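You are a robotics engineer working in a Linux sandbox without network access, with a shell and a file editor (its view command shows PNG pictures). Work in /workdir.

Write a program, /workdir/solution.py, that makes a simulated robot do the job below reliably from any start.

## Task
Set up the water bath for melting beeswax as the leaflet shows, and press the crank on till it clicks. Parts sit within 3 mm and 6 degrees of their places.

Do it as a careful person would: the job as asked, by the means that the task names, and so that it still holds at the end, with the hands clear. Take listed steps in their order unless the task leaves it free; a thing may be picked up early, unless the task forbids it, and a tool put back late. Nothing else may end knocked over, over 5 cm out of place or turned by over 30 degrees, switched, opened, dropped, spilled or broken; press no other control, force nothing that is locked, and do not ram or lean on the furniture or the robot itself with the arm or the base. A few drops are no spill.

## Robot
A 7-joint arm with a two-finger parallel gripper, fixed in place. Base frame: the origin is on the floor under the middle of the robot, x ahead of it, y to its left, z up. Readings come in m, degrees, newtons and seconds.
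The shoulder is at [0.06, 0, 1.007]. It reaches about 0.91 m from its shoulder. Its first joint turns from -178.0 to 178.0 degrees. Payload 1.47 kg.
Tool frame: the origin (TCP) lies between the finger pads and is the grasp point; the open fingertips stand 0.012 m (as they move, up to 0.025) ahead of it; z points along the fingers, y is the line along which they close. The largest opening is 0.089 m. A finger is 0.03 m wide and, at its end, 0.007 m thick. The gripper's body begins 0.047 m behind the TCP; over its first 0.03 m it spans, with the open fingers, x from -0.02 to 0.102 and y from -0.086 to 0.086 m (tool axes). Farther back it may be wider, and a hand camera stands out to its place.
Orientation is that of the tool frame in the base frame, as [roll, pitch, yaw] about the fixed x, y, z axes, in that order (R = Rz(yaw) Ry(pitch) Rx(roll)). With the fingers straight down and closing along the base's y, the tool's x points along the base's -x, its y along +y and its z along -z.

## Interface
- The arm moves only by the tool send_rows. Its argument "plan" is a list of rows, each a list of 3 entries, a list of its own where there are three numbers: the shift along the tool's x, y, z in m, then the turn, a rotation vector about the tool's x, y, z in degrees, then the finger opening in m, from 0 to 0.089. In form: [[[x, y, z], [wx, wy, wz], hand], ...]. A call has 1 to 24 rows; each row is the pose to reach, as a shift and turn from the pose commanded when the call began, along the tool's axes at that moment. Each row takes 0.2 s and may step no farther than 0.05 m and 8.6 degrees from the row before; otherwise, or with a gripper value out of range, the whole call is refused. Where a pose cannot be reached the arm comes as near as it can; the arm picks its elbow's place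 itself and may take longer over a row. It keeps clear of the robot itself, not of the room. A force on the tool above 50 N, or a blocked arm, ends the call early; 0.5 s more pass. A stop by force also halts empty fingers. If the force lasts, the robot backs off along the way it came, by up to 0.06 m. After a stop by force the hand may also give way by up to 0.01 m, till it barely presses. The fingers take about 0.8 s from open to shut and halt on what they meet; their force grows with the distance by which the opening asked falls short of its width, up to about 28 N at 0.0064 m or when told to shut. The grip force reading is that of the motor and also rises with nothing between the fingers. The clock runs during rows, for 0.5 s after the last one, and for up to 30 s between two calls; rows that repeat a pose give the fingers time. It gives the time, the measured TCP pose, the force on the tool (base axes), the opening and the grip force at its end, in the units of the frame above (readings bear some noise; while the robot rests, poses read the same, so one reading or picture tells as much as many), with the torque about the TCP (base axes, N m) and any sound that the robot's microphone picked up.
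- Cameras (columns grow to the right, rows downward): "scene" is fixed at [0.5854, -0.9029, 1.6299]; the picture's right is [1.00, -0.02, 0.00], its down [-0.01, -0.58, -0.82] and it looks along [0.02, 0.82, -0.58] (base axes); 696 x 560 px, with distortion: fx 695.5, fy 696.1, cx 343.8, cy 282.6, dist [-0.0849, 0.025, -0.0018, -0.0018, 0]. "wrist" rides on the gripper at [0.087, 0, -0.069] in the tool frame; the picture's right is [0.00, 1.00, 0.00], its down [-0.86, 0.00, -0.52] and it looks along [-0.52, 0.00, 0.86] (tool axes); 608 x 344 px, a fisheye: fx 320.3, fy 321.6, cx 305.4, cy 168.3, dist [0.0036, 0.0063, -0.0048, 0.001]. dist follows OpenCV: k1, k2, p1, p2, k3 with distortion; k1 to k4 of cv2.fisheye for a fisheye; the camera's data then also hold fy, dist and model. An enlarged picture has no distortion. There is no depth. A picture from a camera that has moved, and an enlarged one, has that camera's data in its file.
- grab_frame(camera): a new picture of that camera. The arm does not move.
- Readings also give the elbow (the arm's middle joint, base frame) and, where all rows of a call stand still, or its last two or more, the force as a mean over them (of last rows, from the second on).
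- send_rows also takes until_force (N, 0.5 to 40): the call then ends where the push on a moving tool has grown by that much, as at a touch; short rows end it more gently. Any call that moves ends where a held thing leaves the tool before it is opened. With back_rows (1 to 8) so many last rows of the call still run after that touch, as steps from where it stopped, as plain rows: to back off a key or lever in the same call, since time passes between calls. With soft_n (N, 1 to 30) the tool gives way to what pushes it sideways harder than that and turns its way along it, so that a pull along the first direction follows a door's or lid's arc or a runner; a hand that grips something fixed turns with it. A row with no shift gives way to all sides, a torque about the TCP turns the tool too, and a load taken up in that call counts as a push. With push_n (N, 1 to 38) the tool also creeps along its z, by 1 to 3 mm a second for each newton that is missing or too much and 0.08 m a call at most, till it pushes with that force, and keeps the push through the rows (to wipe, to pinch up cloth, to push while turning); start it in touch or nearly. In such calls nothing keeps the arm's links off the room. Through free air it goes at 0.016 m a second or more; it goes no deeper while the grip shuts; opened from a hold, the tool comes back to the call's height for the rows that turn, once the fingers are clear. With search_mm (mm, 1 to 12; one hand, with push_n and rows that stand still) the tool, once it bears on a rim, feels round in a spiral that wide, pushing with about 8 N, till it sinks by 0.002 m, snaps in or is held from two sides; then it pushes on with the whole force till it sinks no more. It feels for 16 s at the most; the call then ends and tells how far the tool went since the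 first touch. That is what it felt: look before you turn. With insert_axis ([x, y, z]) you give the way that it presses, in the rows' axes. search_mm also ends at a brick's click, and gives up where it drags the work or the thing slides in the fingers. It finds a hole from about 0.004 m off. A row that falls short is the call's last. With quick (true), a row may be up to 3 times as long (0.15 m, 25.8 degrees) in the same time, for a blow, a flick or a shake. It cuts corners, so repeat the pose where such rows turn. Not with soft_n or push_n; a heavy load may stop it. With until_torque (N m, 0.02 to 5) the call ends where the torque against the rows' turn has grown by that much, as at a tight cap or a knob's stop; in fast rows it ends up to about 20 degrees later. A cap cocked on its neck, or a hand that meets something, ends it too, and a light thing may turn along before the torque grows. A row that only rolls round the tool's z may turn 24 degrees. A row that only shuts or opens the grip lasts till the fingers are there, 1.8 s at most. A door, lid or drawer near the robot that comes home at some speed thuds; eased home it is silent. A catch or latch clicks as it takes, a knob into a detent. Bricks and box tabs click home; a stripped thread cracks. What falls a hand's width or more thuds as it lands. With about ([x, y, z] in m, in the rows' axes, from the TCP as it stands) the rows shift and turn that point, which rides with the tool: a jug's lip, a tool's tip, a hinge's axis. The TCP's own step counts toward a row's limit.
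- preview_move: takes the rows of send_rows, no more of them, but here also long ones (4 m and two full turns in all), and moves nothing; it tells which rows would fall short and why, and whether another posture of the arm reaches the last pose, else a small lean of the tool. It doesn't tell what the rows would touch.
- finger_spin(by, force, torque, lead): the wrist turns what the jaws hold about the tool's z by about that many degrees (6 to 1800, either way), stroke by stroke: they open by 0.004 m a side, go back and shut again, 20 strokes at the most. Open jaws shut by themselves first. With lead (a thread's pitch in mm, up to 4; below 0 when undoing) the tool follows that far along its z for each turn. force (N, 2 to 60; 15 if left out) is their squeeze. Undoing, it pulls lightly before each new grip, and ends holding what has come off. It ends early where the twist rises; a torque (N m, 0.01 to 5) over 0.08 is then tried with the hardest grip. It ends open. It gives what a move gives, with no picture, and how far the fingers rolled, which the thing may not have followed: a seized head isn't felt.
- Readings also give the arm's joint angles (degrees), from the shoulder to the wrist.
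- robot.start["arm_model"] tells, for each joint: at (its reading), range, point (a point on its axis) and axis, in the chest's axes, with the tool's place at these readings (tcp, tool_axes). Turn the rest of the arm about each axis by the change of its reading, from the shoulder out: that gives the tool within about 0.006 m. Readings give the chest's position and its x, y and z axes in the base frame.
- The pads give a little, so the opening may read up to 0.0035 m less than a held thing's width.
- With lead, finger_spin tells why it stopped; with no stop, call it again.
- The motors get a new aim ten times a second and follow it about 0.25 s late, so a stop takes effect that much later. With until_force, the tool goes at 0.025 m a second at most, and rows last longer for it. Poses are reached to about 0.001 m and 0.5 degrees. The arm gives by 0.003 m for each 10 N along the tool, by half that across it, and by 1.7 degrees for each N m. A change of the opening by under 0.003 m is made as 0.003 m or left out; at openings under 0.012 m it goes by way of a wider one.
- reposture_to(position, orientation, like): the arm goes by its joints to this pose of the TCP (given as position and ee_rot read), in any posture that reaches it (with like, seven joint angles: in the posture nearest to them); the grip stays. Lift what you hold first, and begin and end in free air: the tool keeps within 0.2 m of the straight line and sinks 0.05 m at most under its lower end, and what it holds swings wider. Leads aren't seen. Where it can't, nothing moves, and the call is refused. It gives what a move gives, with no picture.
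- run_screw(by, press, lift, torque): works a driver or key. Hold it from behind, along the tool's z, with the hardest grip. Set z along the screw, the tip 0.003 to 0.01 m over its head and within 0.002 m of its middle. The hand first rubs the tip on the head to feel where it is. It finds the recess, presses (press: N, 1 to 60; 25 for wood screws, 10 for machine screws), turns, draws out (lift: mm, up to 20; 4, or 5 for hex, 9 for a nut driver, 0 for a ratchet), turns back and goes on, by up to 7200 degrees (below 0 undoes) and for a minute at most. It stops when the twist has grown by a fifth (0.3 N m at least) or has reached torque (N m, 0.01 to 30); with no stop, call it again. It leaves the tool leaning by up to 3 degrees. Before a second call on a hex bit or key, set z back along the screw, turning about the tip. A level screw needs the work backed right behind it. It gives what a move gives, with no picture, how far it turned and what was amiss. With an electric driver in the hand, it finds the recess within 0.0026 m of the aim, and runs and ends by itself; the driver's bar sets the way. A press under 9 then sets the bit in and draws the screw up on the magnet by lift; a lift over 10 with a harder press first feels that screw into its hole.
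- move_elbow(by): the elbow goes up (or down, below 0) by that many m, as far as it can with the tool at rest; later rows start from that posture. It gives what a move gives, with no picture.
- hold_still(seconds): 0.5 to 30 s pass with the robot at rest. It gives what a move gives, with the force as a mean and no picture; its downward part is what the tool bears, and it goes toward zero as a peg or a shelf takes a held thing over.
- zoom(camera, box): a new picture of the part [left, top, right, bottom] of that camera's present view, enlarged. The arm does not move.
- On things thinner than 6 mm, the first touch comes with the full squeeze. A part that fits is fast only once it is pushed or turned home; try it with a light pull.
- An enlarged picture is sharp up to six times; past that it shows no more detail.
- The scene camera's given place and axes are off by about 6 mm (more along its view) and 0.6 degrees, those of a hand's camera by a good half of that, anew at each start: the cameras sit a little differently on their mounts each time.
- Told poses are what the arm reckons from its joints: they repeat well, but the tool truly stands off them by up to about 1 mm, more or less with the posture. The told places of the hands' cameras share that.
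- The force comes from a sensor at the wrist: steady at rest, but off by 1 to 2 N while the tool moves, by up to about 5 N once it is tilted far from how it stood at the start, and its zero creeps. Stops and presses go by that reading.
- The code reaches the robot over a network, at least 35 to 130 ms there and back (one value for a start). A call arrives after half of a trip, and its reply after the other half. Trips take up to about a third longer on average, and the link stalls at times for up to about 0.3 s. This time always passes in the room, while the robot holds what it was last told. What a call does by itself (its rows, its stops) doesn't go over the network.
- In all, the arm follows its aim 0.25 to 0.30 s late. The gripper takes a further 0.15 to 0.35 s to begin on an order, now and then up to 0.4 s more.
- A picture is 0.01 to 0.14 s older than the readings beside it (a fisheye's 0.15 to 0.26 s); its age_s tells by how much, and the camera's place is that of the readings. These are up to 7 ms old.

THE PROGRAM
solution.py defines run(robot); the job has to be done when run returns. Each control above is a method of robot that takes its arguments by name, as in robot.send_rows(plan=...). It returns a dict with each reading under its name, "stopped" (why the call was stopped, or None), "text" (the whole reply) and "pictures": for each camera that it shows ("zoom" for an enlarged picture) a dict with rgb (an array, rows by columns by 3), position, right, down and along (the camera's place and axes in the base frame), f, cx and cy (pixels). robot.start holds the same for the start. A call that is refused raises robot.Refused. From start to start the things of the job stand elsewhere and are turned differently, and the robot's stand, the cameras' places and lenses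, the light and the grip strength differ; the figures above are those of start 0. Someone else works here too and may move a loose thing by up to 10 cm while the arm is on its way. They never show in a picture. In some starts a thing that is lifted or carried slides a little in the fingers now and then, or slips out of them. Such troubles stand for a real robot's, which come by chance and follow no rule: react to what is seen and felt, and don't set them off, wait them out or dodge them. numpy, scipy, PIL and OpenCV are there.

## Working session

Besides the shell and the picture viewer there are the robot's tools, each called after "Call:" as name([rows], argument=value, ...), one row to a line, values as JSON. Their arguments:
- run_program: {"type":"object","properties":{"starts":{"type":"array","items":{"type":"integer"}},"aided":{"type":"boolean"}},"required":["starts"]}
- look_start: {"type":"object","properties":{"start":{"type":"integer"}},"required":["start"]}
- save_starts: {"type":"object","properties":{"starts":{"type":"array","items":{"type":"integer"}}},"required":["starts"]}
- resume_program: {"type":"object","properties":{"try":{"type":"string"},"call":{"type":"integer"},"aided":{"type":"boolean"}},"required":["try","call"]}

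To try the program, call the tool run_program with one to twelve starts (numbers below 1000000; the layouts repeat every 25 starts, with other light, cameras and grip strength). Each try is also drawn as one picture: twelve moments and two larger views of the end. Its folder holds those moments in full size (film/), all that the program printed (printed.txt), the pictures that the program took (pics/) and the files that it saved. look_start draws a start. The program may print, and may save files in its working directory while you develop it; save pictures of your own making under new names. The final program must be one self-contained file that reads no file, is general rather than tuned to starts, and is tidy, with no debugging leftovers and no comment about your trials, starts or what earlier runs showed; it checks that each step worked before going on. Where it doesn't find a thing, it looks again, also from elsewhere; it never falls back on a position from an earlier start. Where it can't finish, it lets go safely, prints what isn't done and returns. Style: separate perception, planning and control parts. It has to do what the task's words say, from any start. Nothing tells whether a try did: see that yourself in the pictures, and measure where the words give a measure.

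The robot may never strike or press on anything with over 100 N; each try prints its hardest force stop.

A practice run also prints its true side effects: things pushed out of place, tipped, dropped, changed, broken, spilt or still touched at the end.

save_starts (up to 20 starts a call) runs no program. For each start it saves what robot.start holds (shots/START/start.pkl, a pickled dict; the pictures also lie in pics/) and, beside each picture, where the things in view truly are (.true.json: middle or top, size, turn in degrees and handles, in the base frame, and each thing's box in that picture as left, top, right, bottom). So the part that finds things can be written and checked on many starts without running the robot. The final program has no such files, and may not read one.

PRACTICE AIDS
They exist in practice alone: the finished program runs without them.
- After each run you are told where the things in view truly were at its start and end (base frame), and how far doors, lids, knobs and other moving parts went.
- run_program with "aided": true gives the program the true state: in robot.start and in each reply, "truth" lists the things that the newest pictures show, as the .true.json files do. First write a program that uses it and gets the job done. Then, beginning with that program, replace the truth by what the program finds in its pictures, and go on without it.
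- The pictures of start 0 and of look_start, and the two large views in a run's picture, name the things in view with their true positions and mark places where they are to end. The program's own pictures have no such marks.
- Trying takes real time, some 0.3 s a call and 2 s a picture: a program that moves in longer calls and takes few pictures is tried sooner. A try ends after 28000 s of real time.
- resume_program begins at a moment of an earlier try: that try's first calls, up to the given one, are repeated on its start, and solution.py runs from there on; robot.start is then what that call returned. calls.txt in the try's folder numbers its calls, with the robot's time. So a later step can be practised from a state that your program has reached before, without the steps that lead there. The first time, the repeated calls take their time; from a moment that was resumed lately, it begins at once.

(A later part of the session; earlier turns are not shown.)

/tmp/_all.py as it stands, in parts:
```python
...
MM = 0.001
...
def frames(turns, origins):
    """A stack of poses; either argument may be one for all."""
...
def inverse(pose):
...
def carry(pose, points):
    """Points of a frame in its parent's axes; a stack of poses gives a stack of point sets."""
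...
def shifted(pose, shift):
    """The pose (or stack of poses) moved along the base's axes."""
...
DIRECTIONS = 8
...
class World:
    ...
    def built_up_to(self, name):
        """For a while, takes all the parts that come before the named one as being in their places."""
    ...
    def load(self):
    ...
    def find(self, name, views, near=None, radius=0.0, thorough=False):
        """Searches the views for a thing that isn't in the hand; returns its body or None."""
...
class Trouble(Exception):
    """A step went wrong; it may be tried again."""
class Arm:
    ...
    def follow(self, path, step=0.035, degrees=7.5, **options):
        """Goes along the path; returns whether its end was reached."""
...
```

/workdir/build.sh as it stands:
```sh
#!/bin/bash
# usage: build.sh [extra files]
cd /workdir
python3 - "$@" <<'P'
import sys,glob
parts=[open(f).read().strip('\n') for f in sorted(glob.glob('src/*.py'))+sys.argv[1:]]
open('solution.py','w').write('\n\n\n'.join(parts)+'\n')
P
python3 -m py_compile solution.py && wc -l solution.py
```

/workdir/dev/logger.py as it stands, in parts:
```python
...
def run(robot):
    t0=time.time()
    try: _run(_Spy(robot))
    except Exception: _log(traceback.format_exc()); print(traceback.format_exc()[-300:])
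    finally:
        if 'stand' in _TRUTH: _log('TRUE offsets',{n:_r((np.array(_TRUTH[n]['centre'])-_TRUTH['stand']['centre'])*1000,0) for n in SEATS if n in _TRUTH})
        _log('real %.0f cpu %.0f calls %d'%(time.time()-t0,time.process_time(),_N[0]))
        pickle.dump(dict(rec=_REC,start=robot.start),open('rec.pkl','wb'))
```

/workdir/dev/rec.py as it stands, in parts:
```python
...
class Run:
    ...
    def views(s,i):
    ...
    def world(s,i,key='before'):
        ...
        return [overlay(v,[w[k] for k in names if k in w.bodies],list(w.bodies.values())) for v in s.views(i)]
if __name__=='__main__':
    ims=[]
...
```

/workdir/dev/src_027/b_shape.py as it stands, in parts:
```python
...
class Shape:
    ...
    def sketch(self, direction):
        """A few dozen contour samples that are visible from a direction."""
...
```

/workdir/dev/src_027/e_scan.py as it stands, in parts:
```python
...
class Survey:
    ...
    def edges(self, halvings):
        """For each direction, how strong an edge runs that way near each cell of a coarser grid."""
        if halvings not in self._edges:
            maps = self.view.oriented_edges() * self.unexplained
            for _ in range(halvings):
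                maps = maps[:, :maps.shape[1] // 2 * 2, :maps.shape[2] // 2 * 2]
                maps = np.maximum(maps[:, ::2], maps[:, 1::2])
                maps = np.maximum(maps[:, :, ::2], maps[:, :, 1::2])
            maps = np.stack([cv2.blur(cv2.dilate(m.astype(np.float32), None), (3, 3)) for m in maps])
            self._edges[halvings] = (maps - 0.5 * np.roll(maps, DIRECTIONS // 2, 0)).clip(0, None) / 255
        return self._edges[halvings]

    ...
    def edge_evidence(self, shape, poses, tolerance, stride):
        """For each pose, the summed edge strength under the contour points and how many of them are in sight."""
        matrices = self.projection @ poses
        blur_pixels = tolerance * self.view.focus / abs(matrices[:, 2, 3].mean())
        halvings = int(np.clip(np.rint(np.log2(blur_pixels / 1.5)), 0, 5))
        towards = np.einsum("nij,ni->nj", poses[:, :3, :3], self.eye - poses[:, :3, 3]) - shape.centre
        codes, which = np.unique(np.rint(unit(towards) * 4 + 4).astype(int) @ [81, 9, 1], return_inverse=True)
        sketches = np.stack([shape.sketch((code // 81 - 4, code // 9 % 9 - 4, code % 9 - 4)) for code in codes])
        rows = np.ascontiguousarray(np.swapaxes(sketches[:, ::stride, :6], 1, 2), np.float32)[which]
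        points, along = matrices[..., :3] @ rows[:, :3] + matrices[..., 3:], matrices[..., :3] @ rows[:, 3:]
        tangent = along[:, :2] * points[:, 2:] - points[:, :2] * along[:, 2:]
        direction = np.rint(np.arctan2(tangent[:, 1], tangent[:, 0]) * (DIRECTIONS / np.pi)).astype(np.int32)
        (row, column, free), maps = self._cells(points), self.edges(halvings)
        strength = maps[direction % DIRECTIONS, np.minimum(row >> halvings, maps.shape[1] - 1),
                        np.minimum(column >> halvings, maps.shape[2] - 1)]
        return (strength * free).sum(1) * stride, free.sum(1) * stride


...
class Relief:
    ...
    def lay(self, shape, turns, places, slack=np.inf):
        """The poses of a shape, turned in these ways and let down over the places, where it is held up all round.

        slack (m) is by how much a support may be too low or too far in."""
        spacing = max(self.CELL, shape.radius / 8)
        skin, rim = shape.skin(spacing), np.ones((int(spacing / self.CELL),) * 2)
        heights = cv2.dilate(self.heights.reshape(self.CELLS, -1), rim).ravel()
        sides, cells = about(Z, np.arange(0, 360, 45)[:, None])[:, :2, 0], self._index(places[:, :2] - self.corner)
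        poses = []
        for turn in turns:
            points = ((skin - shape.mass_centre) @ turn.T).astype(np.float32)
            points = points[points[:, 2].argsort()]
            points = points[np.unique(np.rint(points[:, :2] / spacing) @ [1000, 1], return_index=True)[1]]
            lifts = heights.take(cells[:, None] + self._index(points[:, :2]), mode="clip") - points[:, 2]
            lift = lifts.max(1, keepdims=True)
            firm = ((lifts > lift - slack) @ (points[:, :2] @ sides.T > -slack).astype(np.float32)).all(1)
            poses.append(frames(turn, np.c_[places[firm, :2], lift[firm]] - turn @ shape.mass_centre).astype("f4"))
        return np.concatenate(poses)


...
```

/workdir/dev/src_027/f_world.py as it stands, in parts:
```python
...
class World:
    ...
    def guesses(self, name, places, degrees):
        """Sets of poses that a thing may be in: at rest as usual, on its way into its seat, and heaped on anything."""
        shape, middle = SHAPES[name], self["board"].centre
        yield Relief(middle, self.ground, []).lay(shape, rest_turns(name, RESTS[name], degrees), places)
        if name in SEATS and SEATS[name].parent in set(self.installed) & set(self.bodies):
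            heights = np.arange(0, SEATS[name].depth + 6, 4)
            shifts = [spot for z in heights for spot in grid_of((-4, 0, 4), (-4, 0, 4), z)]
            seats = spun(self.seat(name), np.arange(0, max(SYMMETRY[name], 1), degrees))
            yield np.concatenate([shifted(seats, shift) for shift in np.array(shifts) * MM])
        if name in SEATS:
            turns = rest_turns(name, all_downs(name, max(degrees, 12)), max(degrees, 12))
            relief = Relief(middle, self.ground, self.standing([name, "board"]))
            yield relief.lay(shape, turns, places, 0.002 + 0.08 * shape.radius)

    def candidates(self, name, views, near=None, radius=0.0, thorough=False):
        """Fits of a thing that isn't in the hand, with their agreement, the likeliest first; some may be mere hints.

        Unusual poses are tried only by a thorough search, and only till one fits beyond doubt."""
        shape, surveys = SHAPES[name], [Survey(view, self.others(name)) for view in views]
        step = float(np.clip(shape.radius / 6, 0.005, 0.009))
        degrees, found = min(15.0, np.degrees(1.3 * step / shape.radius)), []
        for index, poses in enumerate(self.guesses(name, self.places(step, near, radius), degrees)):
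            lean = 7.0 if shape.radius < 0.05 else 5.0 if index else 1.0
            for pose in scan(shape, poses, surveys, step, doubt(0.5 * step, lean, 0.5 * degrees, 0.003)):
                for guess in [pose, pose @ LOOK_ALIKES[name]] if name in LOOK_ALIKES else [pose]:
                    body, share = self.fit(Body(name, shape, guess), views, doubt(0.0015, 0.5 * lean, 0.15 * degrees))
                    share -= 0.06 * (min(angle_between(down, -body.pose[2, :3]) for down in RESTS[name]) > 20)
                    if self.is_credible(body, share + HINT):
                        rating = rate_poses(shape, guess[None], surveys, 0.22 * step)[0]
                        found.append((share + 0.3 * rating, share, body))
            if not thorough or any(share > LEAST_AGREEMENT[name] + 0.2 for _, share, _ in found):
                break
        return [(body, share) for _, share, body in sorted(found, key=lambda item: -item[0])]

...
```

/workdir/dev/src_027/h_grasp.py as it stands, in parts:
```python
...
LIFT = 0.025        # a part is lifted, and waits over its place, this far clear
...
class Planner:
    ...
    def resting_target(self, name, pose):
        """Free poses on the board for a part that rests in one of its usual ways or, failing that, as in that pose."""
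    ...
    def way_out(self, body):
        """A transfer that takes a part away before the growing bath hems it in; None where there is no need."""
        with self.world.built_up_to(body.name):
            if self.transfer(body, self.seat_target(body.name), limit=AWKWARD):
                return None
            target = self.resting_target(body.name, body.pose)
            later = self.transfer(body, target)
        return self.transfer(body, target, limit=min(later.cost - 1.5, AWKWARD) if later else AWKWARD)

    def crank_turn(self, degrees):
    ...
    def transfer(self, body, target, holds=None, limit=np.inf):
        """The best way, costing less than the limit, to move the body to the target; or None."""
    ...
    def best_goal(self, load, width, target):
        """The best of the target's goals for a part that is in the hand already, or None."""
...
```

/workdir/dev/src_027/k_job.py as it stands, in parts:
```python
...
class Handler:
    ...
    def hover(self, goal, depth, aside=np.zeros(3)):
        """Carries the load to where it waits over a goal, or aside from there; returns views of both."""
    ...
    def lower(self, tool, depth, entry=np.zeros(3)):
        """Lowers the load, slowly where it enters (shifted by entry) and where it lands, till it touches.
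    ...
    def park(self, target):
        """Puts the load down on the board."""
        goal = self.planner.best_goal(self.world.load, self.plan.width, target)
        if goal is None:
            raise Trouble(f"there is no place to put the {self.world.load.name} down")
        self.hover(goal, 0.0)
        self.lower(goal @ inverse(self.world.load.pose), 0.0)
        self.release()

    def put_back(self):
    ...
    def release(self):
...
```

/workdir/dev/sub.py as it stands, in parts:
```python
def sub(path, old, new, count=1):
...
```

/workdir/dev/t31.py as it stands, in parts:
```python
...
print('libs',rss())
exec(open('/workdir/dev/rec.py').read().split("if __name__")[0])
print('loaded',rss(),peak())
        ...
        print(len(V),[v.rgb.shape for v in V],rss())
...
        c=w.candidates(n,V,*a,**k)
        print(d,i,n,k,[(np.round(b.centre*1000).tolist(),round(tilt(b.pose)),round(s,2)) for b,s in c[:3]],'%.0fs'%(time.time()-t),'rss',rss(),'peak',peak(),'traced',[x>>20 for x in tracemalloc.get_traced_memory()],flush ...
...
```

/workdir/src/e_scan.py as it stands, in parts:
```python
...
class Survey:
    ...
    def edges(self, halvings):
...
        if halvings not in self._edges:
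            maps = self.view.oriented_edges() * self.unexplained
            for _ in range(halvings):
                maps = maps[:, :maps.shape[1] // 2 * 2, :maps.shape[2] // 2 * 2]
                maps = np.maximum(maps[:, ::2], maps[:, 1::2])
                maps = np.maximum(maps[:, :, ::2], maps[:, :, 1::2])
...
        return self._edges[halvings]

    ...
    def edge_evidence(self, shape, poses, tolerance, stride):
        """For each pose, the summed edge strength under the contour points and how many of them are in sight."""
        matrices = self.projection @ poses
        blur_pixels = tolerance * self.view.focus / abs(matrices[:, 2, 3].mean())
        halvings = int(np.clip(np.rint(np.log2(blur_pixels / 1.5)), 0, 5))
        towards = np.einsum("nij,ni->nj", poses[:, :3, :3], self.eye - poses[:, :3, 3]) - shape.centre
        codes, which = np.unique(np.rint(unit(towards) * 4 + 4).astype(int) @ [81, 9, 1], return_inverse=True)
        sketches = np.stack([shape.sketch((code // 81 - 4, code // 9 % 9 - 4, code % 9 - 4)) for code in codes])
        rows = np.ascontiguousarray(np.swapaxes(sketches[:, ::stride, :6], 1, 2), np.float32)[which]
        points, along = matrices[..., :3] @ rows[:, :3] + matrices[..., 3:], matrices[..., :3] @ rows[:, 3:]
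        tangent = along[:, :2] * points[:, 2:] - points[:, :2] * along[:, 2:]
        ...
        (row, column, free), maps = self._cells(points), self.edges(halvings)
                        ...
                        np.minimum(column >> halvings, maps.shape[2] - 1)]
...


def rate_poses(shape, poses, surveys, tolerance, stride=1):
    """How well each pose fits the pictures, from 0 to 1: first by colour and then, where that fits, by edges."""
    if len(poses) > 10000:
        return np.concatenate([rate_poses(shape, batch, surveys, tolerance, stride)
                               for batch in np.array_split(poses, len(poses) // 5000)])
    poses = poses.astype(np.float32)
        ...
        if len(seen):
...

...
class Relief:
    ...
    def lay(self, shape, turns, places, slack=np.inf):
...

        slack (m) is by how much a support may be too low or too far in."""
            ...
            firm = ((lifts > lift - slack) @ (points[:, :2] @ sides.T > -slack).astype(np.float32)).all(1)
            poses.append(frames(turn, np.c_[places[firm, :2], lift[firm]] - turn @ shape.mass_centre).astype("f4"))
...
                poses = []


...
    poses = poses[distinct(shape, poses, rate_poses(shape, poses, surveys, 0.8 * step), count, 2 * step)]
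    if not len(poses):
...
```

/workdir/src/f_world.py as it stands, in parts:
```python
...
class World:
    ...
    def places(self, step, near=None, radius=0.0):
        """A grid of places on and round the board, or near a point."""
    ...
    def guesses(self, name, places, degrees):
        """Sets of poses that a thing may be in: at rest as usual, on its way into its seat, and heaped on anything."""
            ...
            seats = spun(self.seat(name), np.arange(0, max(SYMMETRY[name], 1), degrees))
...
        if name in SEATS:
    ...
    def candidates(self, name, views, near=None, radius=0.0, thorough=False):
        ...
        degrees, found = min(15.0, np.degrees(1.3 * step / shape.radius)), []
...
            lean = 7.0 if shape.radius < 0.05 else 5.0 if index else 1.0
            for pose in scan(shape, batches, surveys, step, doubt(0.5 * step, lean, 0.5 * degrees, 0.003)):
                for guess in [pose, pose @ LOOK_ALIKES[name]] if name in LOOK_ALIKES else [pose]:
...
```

```bash
cd /workdir && cp -r src dev/src_027 && cat > /tmp/p1.py <<'EOF'
exec(open('dev/sub.py').read())
sub('src/e_scan.py','''            maps = np.stack([cv2.blur(cv2.dilate(m.astype(np.float32), None), (3, 3)) for m in maps])
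            self._edges[halvings] = (maps - 0.5 * np.roll(maps, DIRECTIONS // 2, 0)).clip(0, None) / 255
''','''            maps = np.stack([cv2.blur(cv2.dilate(strengths, None), (3, 3)) for strengths in maps])
            self._edges[halvings] = maps - np.minimum(maps, np.roll(maps, DIRECTIONS // 2, 0) // 2)
''')
sub('src/e_scan.py','''        """For each direction, how strong an edge runs that way near each cell of a coarser grid."""''','''        """For each direction, how strong (0 to 255) an edge runs that way near each cell of a coarser grid."""''')
sub('src/e_scan.py','''        return (strength * free).sum(1) * stride, free.sum(1) * stride''','''        return (strength * free).sum(1) * stride / 255, free.sum(1) * stride''')
sub('src/e_scan.py','''        """The poses of a shape, turned in these ways and let down over the places, where it is held up all round.
''','''        """Batches of a shape's poses, turned in these ways and let down over the places, where it is held up all round.
''')
sub('src/e_scan.py','''            poses.append(frames(turn, np.c_[places[firm, :2], lift[firm]] - turn @ shape.mass_centre).astype("f4"))
        return np.concatenate(poses)


def scan(shape, poses, surveys, step, spread, count=14):
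    """The likeliest of many coarse poses, polished."""
    poses = poses[np.argsort(-rate_poses(shape, poses, surveys, step, 3))[:max(500, len(poses) // 30)]]
''','''            poses.append(frames(turn, np.c_[places[firm, :2], lift[firm]] - turn @ shape.mass_centre).astype("f4"))
            if sum(map(len, poses)) > 100000 or turn is turns[-1]:
                yield np.concatenate(poses)
                poses = []


def scan(shape, batches, surveys, step, spread, count=14):
    """The likeliest of many batches of coarse poses, polished."""
    poses = np.concatenate([batch[np.argsort(-rate_poses(shape, batch, surveys, step, 3))[:max(500, len(batch) // 30)]]
                            for batch in batches])
''')
sub('src/f_world.py','''            yield np.concatenate([shifted(seats, shift) for shift in np.array(shifts) * MM])''','''            yield [np.concatenate([shifted(seats, shift) for shift in np.array(shifts) * MM])]''')
sub('src/f_world.py','''        for index, poses in enumerate(self.guesses(name, self.places(step, near, radius), degrees)):''','''        for index, batches in enumerate(self.guesses(name, self.places(step, near, radius), degrees)):''')
sub('src/f_world.py','''            for pose in scan(shape, poses, surveys,''','''            for pose in scan(shape, batches, surveys,''')
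EOF
python3 /tmp/p1.py && awk 'length>120' src/*.py; python3 dev/t31.py 026_start149:0,4,11
```

```text
libs 77
loaded 93 93
run 94
10 [(608, 608, 3), (608, 608, 3), (608, 608, 3), (608, 608, 3), (608, 608, 3), (608, 608, 3), (562, 696, 3), (562, 696, 3), (562, 696, 3), (608, 608, 3)] 108
026_start149 0 stand {} [([582.0, -392.0, 773.0], 2, np.float64(0.51)), ([583.0, -392.0, 772.0], 2, np.float64(0.5)), ([583.0, -390.0, 771.0], 1, np.float64(0.49))] 9s rss 300 peak 320 traced [82, 175]
10 [(608, 608, 3), (608, 608, 3), (608, 608, 3), (608, 608, 3), (608, 608, 3), (608, 608, 3), (562, 696, 3), (562, 696, 3), (562, 696, 3), (608, 608, 3)] 220
026_start149 4 pan {} [([584.0, -184.0, 779.0], 1, np.float64(0.64)), ([603.0, -195.0, 779.0], 2, np.float64(0.41))] 5s rss 301 peak 320 traced [82, 179]
21 [(608, 608, 3), (608, 608, 3), (608, 608, 3), (608, 608, 3), (608, 608, 3), (608, 608, 3), (562, 696, 3), (562, 696, 3), (562, 696, 3), (608, 608, 3), (608, 608, 3), (608, 608, 3), (608, 608, 3), (608, 608, 3), (608, 608, 3), (608, 608, 3), (608, 608, 3), (608, 608, 3), (562, 696, 3), (562, 696, 3), (562, 696, 3)] 263
026_start149 11 thermometer {'thorough': True} [([357.0, -743.0, 773.0], 3, np.float64(0.46))] 56s rss 465 peak 563 traced [176, 397]
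```

```bash
cd /workdir && cat > /tmp/p1.py <<'EOF'
exec(open('dev/sub.py').read())
sub('src/e_scan.py','''    if len(poses) > 10000:
        return np.concatenate([rate_poses(shape, batch, surveys, tolerance, stride)
                               for batch in np.array_split(poses, len(poses) // 5000)])''','''    if len(poses) * len(shape.sketch((0, 0, 4))) > 500000 * stride:
        return np.concatenate([rate_poses(shape, half, surveys, tolerance, stride) for half in np.array_split(poses, 2)])''')
EOF
grep -n "def sketch" -A14 src/b_shape.py; grep -n "lru_cache\|_cache\|self\._" src/b_shape.py | head -20; sed -i 's/^        tracemalloc.start()/        pass/; s/^        tracemalloc.stop()/        pass/' dev/t31.py; python3 dev/t31.py 026_start149:0,4,11 | cut -c1-200 | grep -v "608"
```

```text
149:    def sketch(self, direction):
150-        """A few dozen contour samples that are visible from a direction."""
151-        eye = self.centre + unit(direction) * (0.35 + 2 * self.radius)
152-        rows = self.contours(eye)
153-        weight = rows[:, 6] * np.linalg.norm(np.cross(rows[:, 3:6], unit(direction)), axis=1)
154-        weight = np.where(self.hides(rows[:, :3], eye, 0.0002), 1e-9, weight)
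155-        return rows[np.searchsorted(np.cumsum(weight), (np.arange(56) + 0.5) / 56 * weight.sum())]
156-
157-    @functools.lru_cache(maxsize=None)
158-    def skin(self, spacing):
159-        """Points all over the surface."""
160-        return np.vstack([solid.skin(spacing) for solid in self.solids])
161-
162-    @functools.cached_property
163-    def mass_centre(self):
148:    @functools.lru_cache(maxsize=None)
157:    @functools.lru_cache(maxsize=None)
libs 77
loaded 93 93
run 95
026_start149 0 stand {} [([582.0, -392.0, 773.0], 2, np.float64(0.51)), ([583.0, -392.0, 772.0], 2, np.float64(0.5)), ([583.0, -390.0, 771.0], 1, np.float64(0.49))] 6s rss 301 peak 320 traced [0, 0]
026_start149 4 pan {} [([584.0, -184.0, 779.0], 1, np.float64(0.64)), ([603.0, -195.0, 779.0], 2, np.float64(0.41))] 3s rss 300 peak 320 traced [0, 0]
026_start149 11 thermometer {'thorough': True} [([357.0, -743.0, 773.0], 3, np.float64(0.46))] 38s rss 464 peak 561 traced [0, 0]
```

```bash
cd /workdir && cat > dev/t32.py <<'EOF'
import sys
ARGS=sys.argv[1:]
exec(open('/workdir/dev/rec.py').read().split("if __name__")[0])
for d in ARGS:
    R=Run(d); bad=0; n_=0
    for i,r in enumerate(R.rec):
        if r['kind']!='find' or not r['ok']: continue
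        w=R.world(i); a,k=r['args']; n=r['name']; t=time.time()
        nxt=next((x['before']['bodies'][n][0] for x in R.rec[i+1:] if n in x['before']['bodies']),None)
        b=w.find(n,R.views(i),*a,**k); n_+=1
        off=None if b is None or nxt is None else np.linalg.norm(b.centre-carry(nxt,b.shape.centre))
        if b is None or (off or 0)>0.006: bad+=1; print(d,i,n,k,off,'%.0fs'%(time.time()-t),flush=True)
    print(d,'finds',n_,'bad',bad,flush=True)
EOF
(python3 dev/t32.py 027_start{131,135,136,137,138,141,146,153,155,157} > /tmp/t32a.txt 2>&1 &) ; (python3 dev/t32.py 026_start{149,139,129,142,125,126,127,128,130,132,133,134} > /tmp/t32b.txt 2>&1 &); sleep 2
grep -n -B12 -A14 "isn't in the hand" runs/027_start135/log.txt | grep -v "lag\|rest" | cut -c1-200; grep -n -B12 -A14 "isn't in the hand" runs/027_start155/log.txt | grep -v "lag\|rest" | cut -c1-200
```

```text
130-[30] track cover True d[-0.0, 0.1, 0.4] r[0.1, 0.1, 0.1] agree [0.81, 0.78]  0.3s
131-  #116 send t216 n1  [819.2, 173.8, 822.8] F [0.1, 0.0, 0.0] w 30.1 q [14, 53, -1, 72, -2, 23, 6] 
133-  #117 send t218 n7 {'until_force': 3.5} [830.7, 175.4, 803.4] F [-0.4, 0.1, -0.1] w 30.1 q [14, 58, -1, 67, -2, 24, 6] 
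135-  #118 send t220 n7 {'until_force': 3.5} [836.6, 176.1, 793.0] F [0.2, 0.1, -0.1] w 30.1 q [13, 61, -1, 63, -1, 24, 5] 
137-  #119 send t222 n2  [836.6, 176.1, 793.0] F [0.5, -0.5, -0.3] w 17.9 q [14, 61, -1, 63, -2, 24, 6] 
139-  #120 send t224 n5  [836.7, 176.0, 817.9] F [-0.1, -0.2, -0.3] w 0.0 q [13, 58, -1, 64, -1, 26, 5] stopped in row 5: the held thing left the tool; the commanded pose is now the measured one
140:!! Trouble the cover isn't in the hand
142-  #122 send t229 n8  [739.1, 154.4, 917.8] F [0.1, 0.2, 0.0] w 0.0 q [14, 28, -1, 98, -2, 22, 6] 
144-  #123 send t231 n7  [758.1, 170.4, 973.2] F [-0.2, 0.0, -0.5] w 89.0 q [24, 30, -8, 86, -23, 36, -2] 
147-  #127 send t237 n11  [780.4, 43.5, 973.0] F [-0.2, 0.2, -0.1] w 89.0 q [-5, 32, 6, 83, 26, 39, -2] 
150-[31] find(seek) cover 4 ([847.6, 123.9, 766.5], 0.3) 1.8s
151-[32] plan cover direct=True lean 30/30 w18 cost 3.2 grip [57.0, 2.6, 42.0] 1.3s
152-  #134 send t247 n8  [812.0, 176.9, 837.0] F [0.3, -0.2, -0.1] w 29.4 q [17, 51, -6, 75, 3, 23, 4] 
130-[27] track cover True d[-0.4, -0.1, 0.5] r[0.0, 0.0, -0.1] agree [0.7, 0.76]  0.3s
131-  #113 send t179 n1  [552.9, -442.7, 824.2] F [-0.6, -0.3, -0.1] w 39.9 q [-36, 47, -8, 72, 7, 61, -50] 
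133-  #114 send t182 n7 {'until_force': 3.5} [552.3, -442.3, 800.9] F [-0.5, -0.4, -0.1] w 39.9 q [-36, 48, -8, 73, 7, 58, -50] 
135-  #115 send t184 n7 {'until_force': 3.5} [552.5, -442.7, 789.3] F [-0.4, -0.3, 0.1] w 39.9 q [-36, 49, -8, 73, 7, 57, -50] 
137-  #116 send t186 n2  [552.4, -442.7, 789.8] F [-0.6, -0.7, -0.2] w 28.1 q [-36, 49, -8, 73, 7, 57, -50] 
139-  #117 send t188 n5  [552.4, -442.5, 814.7] F [-0.7, -0.2, -0.1] w 0.0 q [-36, 47, -8, 73, 7, 59, -50] stopped in row 5: the held thing left the tool; the commanded pose is now the measured one
140:!! Trouble the cover isn't in the hand
142-  #119 send t192 n8  [478.3, -375.8, 914.5] F [-0.8, -0.2, -0.3] w 0.0 q [-33, 20, -10, 99, 4, 60, -49] 
144-  #120 send t195 n6  [551.0, -411.5, 980.7] F [-0.4, 0.2, 0.3] w 88.7 q [-22, 17, -16, 102, -14, 37, -22] 
147-  #124 send t201 n13  [454.7, -480.0, 972.4] F [-0.6, -0.2, -0.1] w 88.7 q [-39, 12, -15, 112, 39, 31, -7] 
150-[28] find(seek) cover 4 ([557.4, -496.8, 766.0], 0.0) 2.1s
151-[29] plan cover direct=True lean 8/7 w28 cost 0.6 grip [-57.0, 2.5, 40.6] 0.1s
152-  #131 send t214 n15  [562.3, -439.0, 840.6] F [-0.8, -0.1, 0.3] w 39.6 q [-33, 53, -10, 57, 3, 75, -46] 
```

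```bash
cd /workdir && grep "way out" runs/0[12]*/log.txt | cut -c1-120; cat dev/t12.py; ls shots | wc -l; cat /tmp/t32a.txt /tmp/t32b.txt
```

```text
runs/025_start106/log.txt:way out cover direct=False lean 30/30 w18 cost 4.6 14s
runs/025_start121/log.txt:way out crank direct=False lean 10/8 w58 cost 3.0 27s
runs/027_start131/log.txt:way out cover direct=False lean 30/30 w18 cost 4.6 8s
runs/027_start146/log.txt:way out crank direct=False lean 8/9 w58 cost 4.3 19s
import sys
ARGS=sys.argv[1:]
exec(open('/workdir/dev/lib.py').read())
def world_of(s):
    w=World()
    for n,p in pickle.load(open(f'/workdir/dev/cache/world{s}.pkl','rb')).items(): w.add(Body(n,SHAPES[n],p))
    w.level_board(0.75)
    for b in w.standing(): w.set_down(b)
    return w,Kinematics(pickle.load(open(f'/workdir/shots/{s}/start.pkl','rb')))
def desc(p): return f"{lean_of(p.pose@p.grip):.0f}/{lean_of(p.goal@p.grip):.0f},w{p.width*1000:.0f},c{p.cost:.1f}"
ROUTES=[]
def chain(s):
    w,kin=world_of(s); P=Planner(kin,w); out=[]; tool=[None]
    def go(goal,probe,tag):
        if tool[0] is not None:
            t0=time.time(); r=P.router.route(tool[0],goal,probe)
            ROUTES.append((s,tag,tool[0],goal,probe,{n:(b.pose.copy(),b.held) for n,b in w.bodies.items()}))
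            if r is None: out.append('NOROUTE:'+tag)
        tool[0]=goal
    def move(n,plan,depth):
        b=w[n]
        go(backed(plan.pose@plan.grip,APPROACH),probe_for(opening_round(plan.width)),'to '+n)
        w.add(b.moved(inverse(plan.grip),True)); tool[0]=shifted(plan.pose@plan.grip,plan.rise*Z)
        go(shifted(plan.goal@plan.grip,(depth+LIFT)*Z),probe_for(plan.width,w[n]),'carry '+n)
        w.add(b.moved(plan.goal)); tool[0]=backed(plan.goal@plan.grip,APPROACH)
    def turn(choices):
        plan=next(filter(None,map(P.crank_turn,choices)),None)
        if plan is None: out.append('NOTURN'); return False
        go(backed(plan.pose@plan.grip,APPROACH),probe_for(opening_round(plan.width)),'to turn')
        w['crank'].pose=plan.goal; tool[0]=backed(plan.goal@plan.grip,APPROACH); out.append('turn:'+desc(plan)); return True
    ang=lambda: wrap(heading(w["crank"].pose[:3,0])-heading(w["cover"].pose[:3,0]))
    for n,seat in SEATS.items():
        if n not in w.bodies: continue
        if n=='thermometer':
            for _ in range(4):
                if abs(ang())<=60 and not turn([side-ang() for side in sorted((80,-80),key=lambda x:abs(x-ang()))]): break
        for _ in range(3):
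            plan,direct=P.next_move(n)
            if plan is None: out.append(n+':FAIL'); w[n].pose=w.goals(n)[0]; break
            if n in('cover','crank','thermometer') or plan.cost>3: out.append(f"{n[:5]}:{'' if direct else 'park'}{desc(plan)}")
            move(n,plan,seat.depth*MM if direct else 0)
            if direct: break
        w.installed.append(n)
        if n=='tealight':
            t0=time.time()
            for b in w.standing(w.installed):
                plan=b.name in SEATS and P.way_out(b)
                if plan: out.append(f'OUT:{b.name}{desc(plan)}'); move(b.name,plan,0)
            out.append(f'{time.time()-t0:.0f}s')
    for _ in range(4):
        if abs(ang())>3 and not turn([-ang()]): break
    print(s,' '.join(out),flush=True)
if __name__=='__main__':
    for s in map(int,ARGS): chain(s)
    pickle.dump(ROUTES,open(f'/workdir/dev/cache/routes{ARGS[0]}.pkl','wb'))
38
```

```bash
cd /workdir && cat > /tmp/p1.py <<'EOF'
exec(open('dev/sub.py').read())
sub('src/h_grasp.py','''                return None
            target = self.resting_target(body.name, body.pose)
            later = self.transfer(body, target)
''','''                return None
        target = self.resting_target(body.name, body.pose)
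        with self.world.built_up_to(body.name):
            later = self.transfer(body, target)
''')
sub('src/k_job.py','''        goal = self.planner.best_goal(self.world.load, self.plan.width, target)
        if goal is None:
            raise Trouble(f"there is no place to put the {self.world.load.name} down")
        self.hover(goal, 0.0)
        self.lower(goal @ inverse(self.world.load.pose), 0.0)
        self.release()
''','''        name, goal = self.world.load.name, self.planner.best_goal(self.world.load, self.plan.width, target)
        if goal is None:
            raise Trouble(f"there is no place to put the {name} down")
        self.hover(goal, 0.0)
        if self.lower(goal @ inverse(self.world.load.pose), 0.0) > 0.008:
            self.arm.follow([shifted(self.arm.aim, LIFT * Z)], 0.01)
            raise Trouble(f"something is in the way where the {name} was to be put down")
        self.release()
''')
EOF
python3 /tmp/p1.py; grep -h -B0 "lowered to" runs/02[4-7]*/log.txt | awk '{print $3}' | sort -n | awk '{a[NR]=$1} END{print NR; for(i=NR-40;i<=NR;i++) printf "%s ",a[i]}'; echo; for f in runs/02[2-7]*/log.txt; do awk -v f=$f '/direct=False/{p=1;n=$0} /lowered to/{if(p) print f,$3,n; p=0}' $f; done | cut -c1-100; cat /tmp/t32a.txt /tmp/t32b.txt
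```

```text
693
1.1 1.1 1.2 1.2 1.2 1.2 1.2 1.2 1.2 1.2 1.3 1.3 1.3 1.3 1.3 1.3 1.3 1.3 1.3 1.4 1.4 1.4 1.6 1.8 1.8 2.0 2.4 3.0 3.3 3.9 26.2 28.7 45.9 46.0 46.3 46.4 46.6 46.7 48.6 48.8 48.9 
runs/024_start41/log.txt 0.8 [64] plan crank direct=False lean 16/15 w58 cost 7.2 grip [16.4, 17.7, 
runs/024_start41/log.txt -1.4 [81] plan thermometer direct=False lean 30/60 w4 cost 6.3 grip [-13.1,
runs/024_start46/log.txt -0.6 [70] plan crank direct=False lean 12/12 w22 cost 9.6 grip [-5.4, 20.3,
runs/024_start66/log.txt -0.6 [66] plan crank direct=False lean 15/15 w58 cost 7.3 grip [16.4, 17.7,
runs/024_start66/log.txt -2.1 [83] plan thermometer direct=False lean 30/60 w4 cost 6.2 grip [-13.1,
runs/024_start71/log.txt 0.2 [78] plan crank direct=False lean 7/8 w58 cost 10.9 grip [16.5, 17.1, 3
runs/025_start106/log.txt 28.7 way out cover direct=False lean 30/30 w18 cost 4.6 14s
runs/025_start106/log.txt -1.1 [77] plan thermometer direct=False lean 27/22 w35 cost 4.7 grip [-20.
runs/025_start113/log.txt -0.8 [63] plan crank direct=False lean 15/15 w58 cost 7.2 grip [16.4, 17.7
runs/025_start114/log.txt -0.7 [79] plan thermometer direct=False lean 34/30 w35 cost 5.9 grip [-21.
runs/025_start115/log.txt -1.3 [75] plan thermometer direct=False lean 17/8 w4 cost 3.7 grip [-18.2,
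runs/025_start119/log.txt 0.9 [34] plan cover direct=False lean 45/45 w14 cost 5.8 grip [-63.7, 0.0,
runs/025_start121/log.txt 0.2 way out crank direct=False lean 10/8 w58 cost 3.0 27s
runs/025_start122/log.txt -0.5 [61] plan crank direct=False lean 8/8 w58 cost 7.2 grip [16.4, 17.5, 
runs/025_start124/log.txt 0.9 [27] plan cover direct=False lean 23/22 w28 cost 2.6 grip [-57.0, -2.4
runs/025_start124/log.txt -0.6 [65] plan crank direct=False lean 7/8 w58 cost 7.1 grip [16.4, 17.5, 
runs/026_start127/log.txt -0.5 [73] plan thermometer direct=False lean 31/8 w4 cost 4.9 grip [-18.9,
runs/026_start128/log.txt -0.6 [65] plan crank direct=False lean 12/9 w58 cost 8.2 grip [18.3, 19.1,
runs/026_start129/log.txt -3.8 [71] plan thermometer direct=False lean 37/22 w4 cost 5.3 grip [-20.4
runs/026_start139/log.txt -0.4 [78] plan thermometer direct=False lean 33/30 w35 cost 6.2 grip [-20.
runs/026_start149/log.txt 0.2 [60] plan cover direct=False lean 22/22 w28 cost 2.6 grip [-57.0, -2.4
runs/026_start149/log.txt -0.6 [98] plan crank direct=False lean 7/8 w58 cost 7.1 grip [16.4, 17.5, 
runs/027_start131/log.txt 26.2 way out cover direct=False lean 30/30 w18 cost 4.6 8s
runs/027_start136/log.txt -0.0 [30] plan cover direct=False lean 15/15 w14 cost 2.7 grip [-62.4, 0.0
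runs/027_start136/log.txt -0.9 [84] plan thermometer direct=False lean 28/22 w4 cost 4.3 grip [-19.0
runs/027_start137/log.txt 0.5 [30] plan cover direct=False lean 15/15 w28 cost 3.4 grip [-57.0, 5.4,
runs/027_start137/log.txt -1.1 [78] plan thermometer direct=False lean 21/15 w4 cost 4.0 grip [-18.6
runs/027_start138/log.txt -0.4 [64] plan crank direct=False lean 15/15 w58 cost 7.2 grip [16.4, 17.7
runs/027_start141/log.txt -0.1 [68] plan crank direct=False lean 15/15 w58 cost 7.1 grip [16.4, 17.7
runs/027_start141/log.txt -1.8 [83] plan thermometer direct=False lean 45/45 w4 cost 5.7 grip [-14.5
runs/027_start146/log.txt -0.3 way out crank direct=False lean 8/9 w58 cost 4.3 19s
runs/027_start153/log.txt -0.5 [65] plan crank direct=False lean 14/9 w58 cost 7.8 grip [18.3, 19.1,
```

```bash
cd /workdir && sleep 560; cat /tmp/t32a.txt /tmp/t32b.txt; ps aux | grep t32 | head -3
```

```text
027_start131 finds 22 bad 0
027_start135 finds 11 bad 0
027_start136 finds 12 bad 0
027_start137 finds 12 bad 0
027_start138 finds 10 bad 0
027_start141 finds 11 bad 0
027_start146 finds 11 bad 0
027_start153 finds 11 bad 0
027_start155 finds 11 bad 0
026_start149 11 thermometer {'thorough': True} None 48s
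026_start149 17 tealight {'thorough': True} 0.20494617470028673 21s
026_start149 20 tealight {'thorough': True} 0.009030589605198666 3s
026_start149 23 tealight {'thorough': True} None 5s
026_start149 28 tealight {'thorough': True} 0.01558247870496929 2s
026_start149 29 tealight {'thorough': True} 0.025199748746311406 4s
026_start149 32 tealight {'thorough': True} None 4s
026_start149 35 tealight {'thorough': True} None 3s
026_start149 38 tealight {'thorough': True} None 3s
026_start149 41 tealight {'thorough': True} None 4s
026_start149 finds 30 bad 10
026_start139 finds 11 bad 0
026_start129 finds 10 bad 0
026_start142 finds 11 bad 0
026_start125 finds 12 bad 0
026_start126 finds 11 bad 0
026_start127 finds 10 bad 0
026_start128 finds 11 bad 0
026_start130 finds 11 bad 0
026_start132 finds 10 bad 0
026_start133 finds 11 bad 0
026_start134 finds 11 bad 0
agent     2381  0.0  0.0   4320  2612 ?        S    23:46   0:00 grep t32
```

```bash
cd /workdir; tail -2 /tmp/t32a.txt; (timeout 570 python3 dev/t12.py 6 21 0 1 2 3 > /tmp/t12a.txt 2>&1 &) ; timeout 570 python3 dev/t12.py 24 19 16 13 12 > /tmp/t12b.txt 2>&1; cat /tmp/t12a.txt /tmp/t12b.txt
```

```text
027_start155 finds 11 bad 0
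027_start157 finds 11 bad 0
Traceback (most recent call last):
  File "/workdir/dev/t12.py", line 54, in <module>
    for s in map(int,ARGS): chain(s)
                            ~~~~~^^^
  File "/workdir/dev/t12.py", line 13, in chain
    w,kin=world_of(s); P=Planner(kin,w); out=[]; tool=[None]
          ~~~~~~~~^^^
  File "/workdir/dev/t12.py", line 6, in world_of
    for n,p in pickle.load(open(f'/workdir/dev/cache/world{s}.pkl','rb')).items(): w.add(Body(n,SHAPES[n],p))
                           ~~~~^^^^^^^^^^^^^^^^^^^^^^^^^^^^^^^^^^^^^^^^^
FileNotFoundError: [Errno 2] No such file or directory: '/workdir/dev/cache/world24.pkl'
```

```bash
cd /workdir && ls dev/cache | grep world | tr '\n' ' '; sleep 120; cat /tmp/t12a.txt; pgrep -af t12
```

```text
world0.pkl world1.pkl world10.pkl world11.pkl world12.pkl world16.pkl world2.pkl world21.pkl world3.pkl world4.pkl world5.pkl world6.pkl world7.pkl world8.pkl world9.pkl 2525 timeout 570 python3 dev/t12.py 6 21 0 1 2 3
```

```bash
cd /workdir; cat /tmp/t12a.txt; pgrep -af t12; grep -n "def way_out" -A12 src/h_grasp.py
```

```text
6 23s cover:park45/45,w18,c7.5 cover:8/8,w28,c0.6 crank:22/22,w22,c1.3 therm:park21/32,w35,c4.3 therm:36/38,w35,c1.8 turn:8/8,w22,c0.3
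21 OUT:crank1/1,w58,c3.3 21s cover:0/0,w28,c1.1 crank:23/68,w58,c4.3 therm:38/52,w35,c2.4 turn:0/0,w22,c0.3
0 7s cover:15/15,w28,c4.5 crank:23/68,w58,c3.9 therm:21/75,w35,c3.6 turn:0/0,w22,c0.4
1 5s cover:15/15,w14,c5.9 crank:19/75,w58,c5.3 therm:42/22,w35,c1.9 turn:15/15,w22,c0.5
2 5s cover:52/52,w28,c4.1 crank:27/38,w58,c2.4 turn:15/15,w22,c0.5
3 30s cover:38/38,w18,c4.4 crank:park14/9,w58,c8.1 crank:23/68,w58,c4.8 therm:23/68,w35,c2.9 turn:0/0,w22,c0.3
116:    def way_out(self, body):
117-        """A transfer that takes a part away before the growing bath hems it in; None where there is no need."""
118-        with self.world.built_up_to(body.name):
119-            if self.transfer(body, self.seat_target(body.name), limit=AWKWARD):
120-                return None
121-        target = self.resting_target(body.name, body.pose)
122-        with self.world.built_up_to(body.name):
123-            later = self.transfer(body, target)
124-        return self.transfer(body, target, limit=min(later.cost - 1.5, AWKWARD) if later else AWKWARD)
125-
126-    def crank_turn(self, degrees):
127-        """A grip on the crank's hub and the tool's path that turn it by that much, or by a part of it; or None."""
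128-        crank = self.world["crank"]
```

```bash
cd /workdir && pkill -f t12.py; awk 'length>120' src/*.py; sed -i "s/_log('real %.0f cpu %.0f calls %d'%(time.time()-t0,time.process_time(),_N\[0\]))/_log('real %.0f cpu %.0f calls %d peakMB %d'%(time.time()-t0,time.process_time(),_N[0],__import__('resource').getrusage(0).ru_maxrss>>10))/" dev/logger.py && ./build.sh dev/logger.py && python3 -c "import ast;ast.parse(open('solution.py').read())" && cp -r src dev/src_028; du -sh runs; df -h /workdir | tail -1
```

```text
2745 solution.py
7.9G	runs
/dev/vda        252G  9.5G   72G  12% /
```

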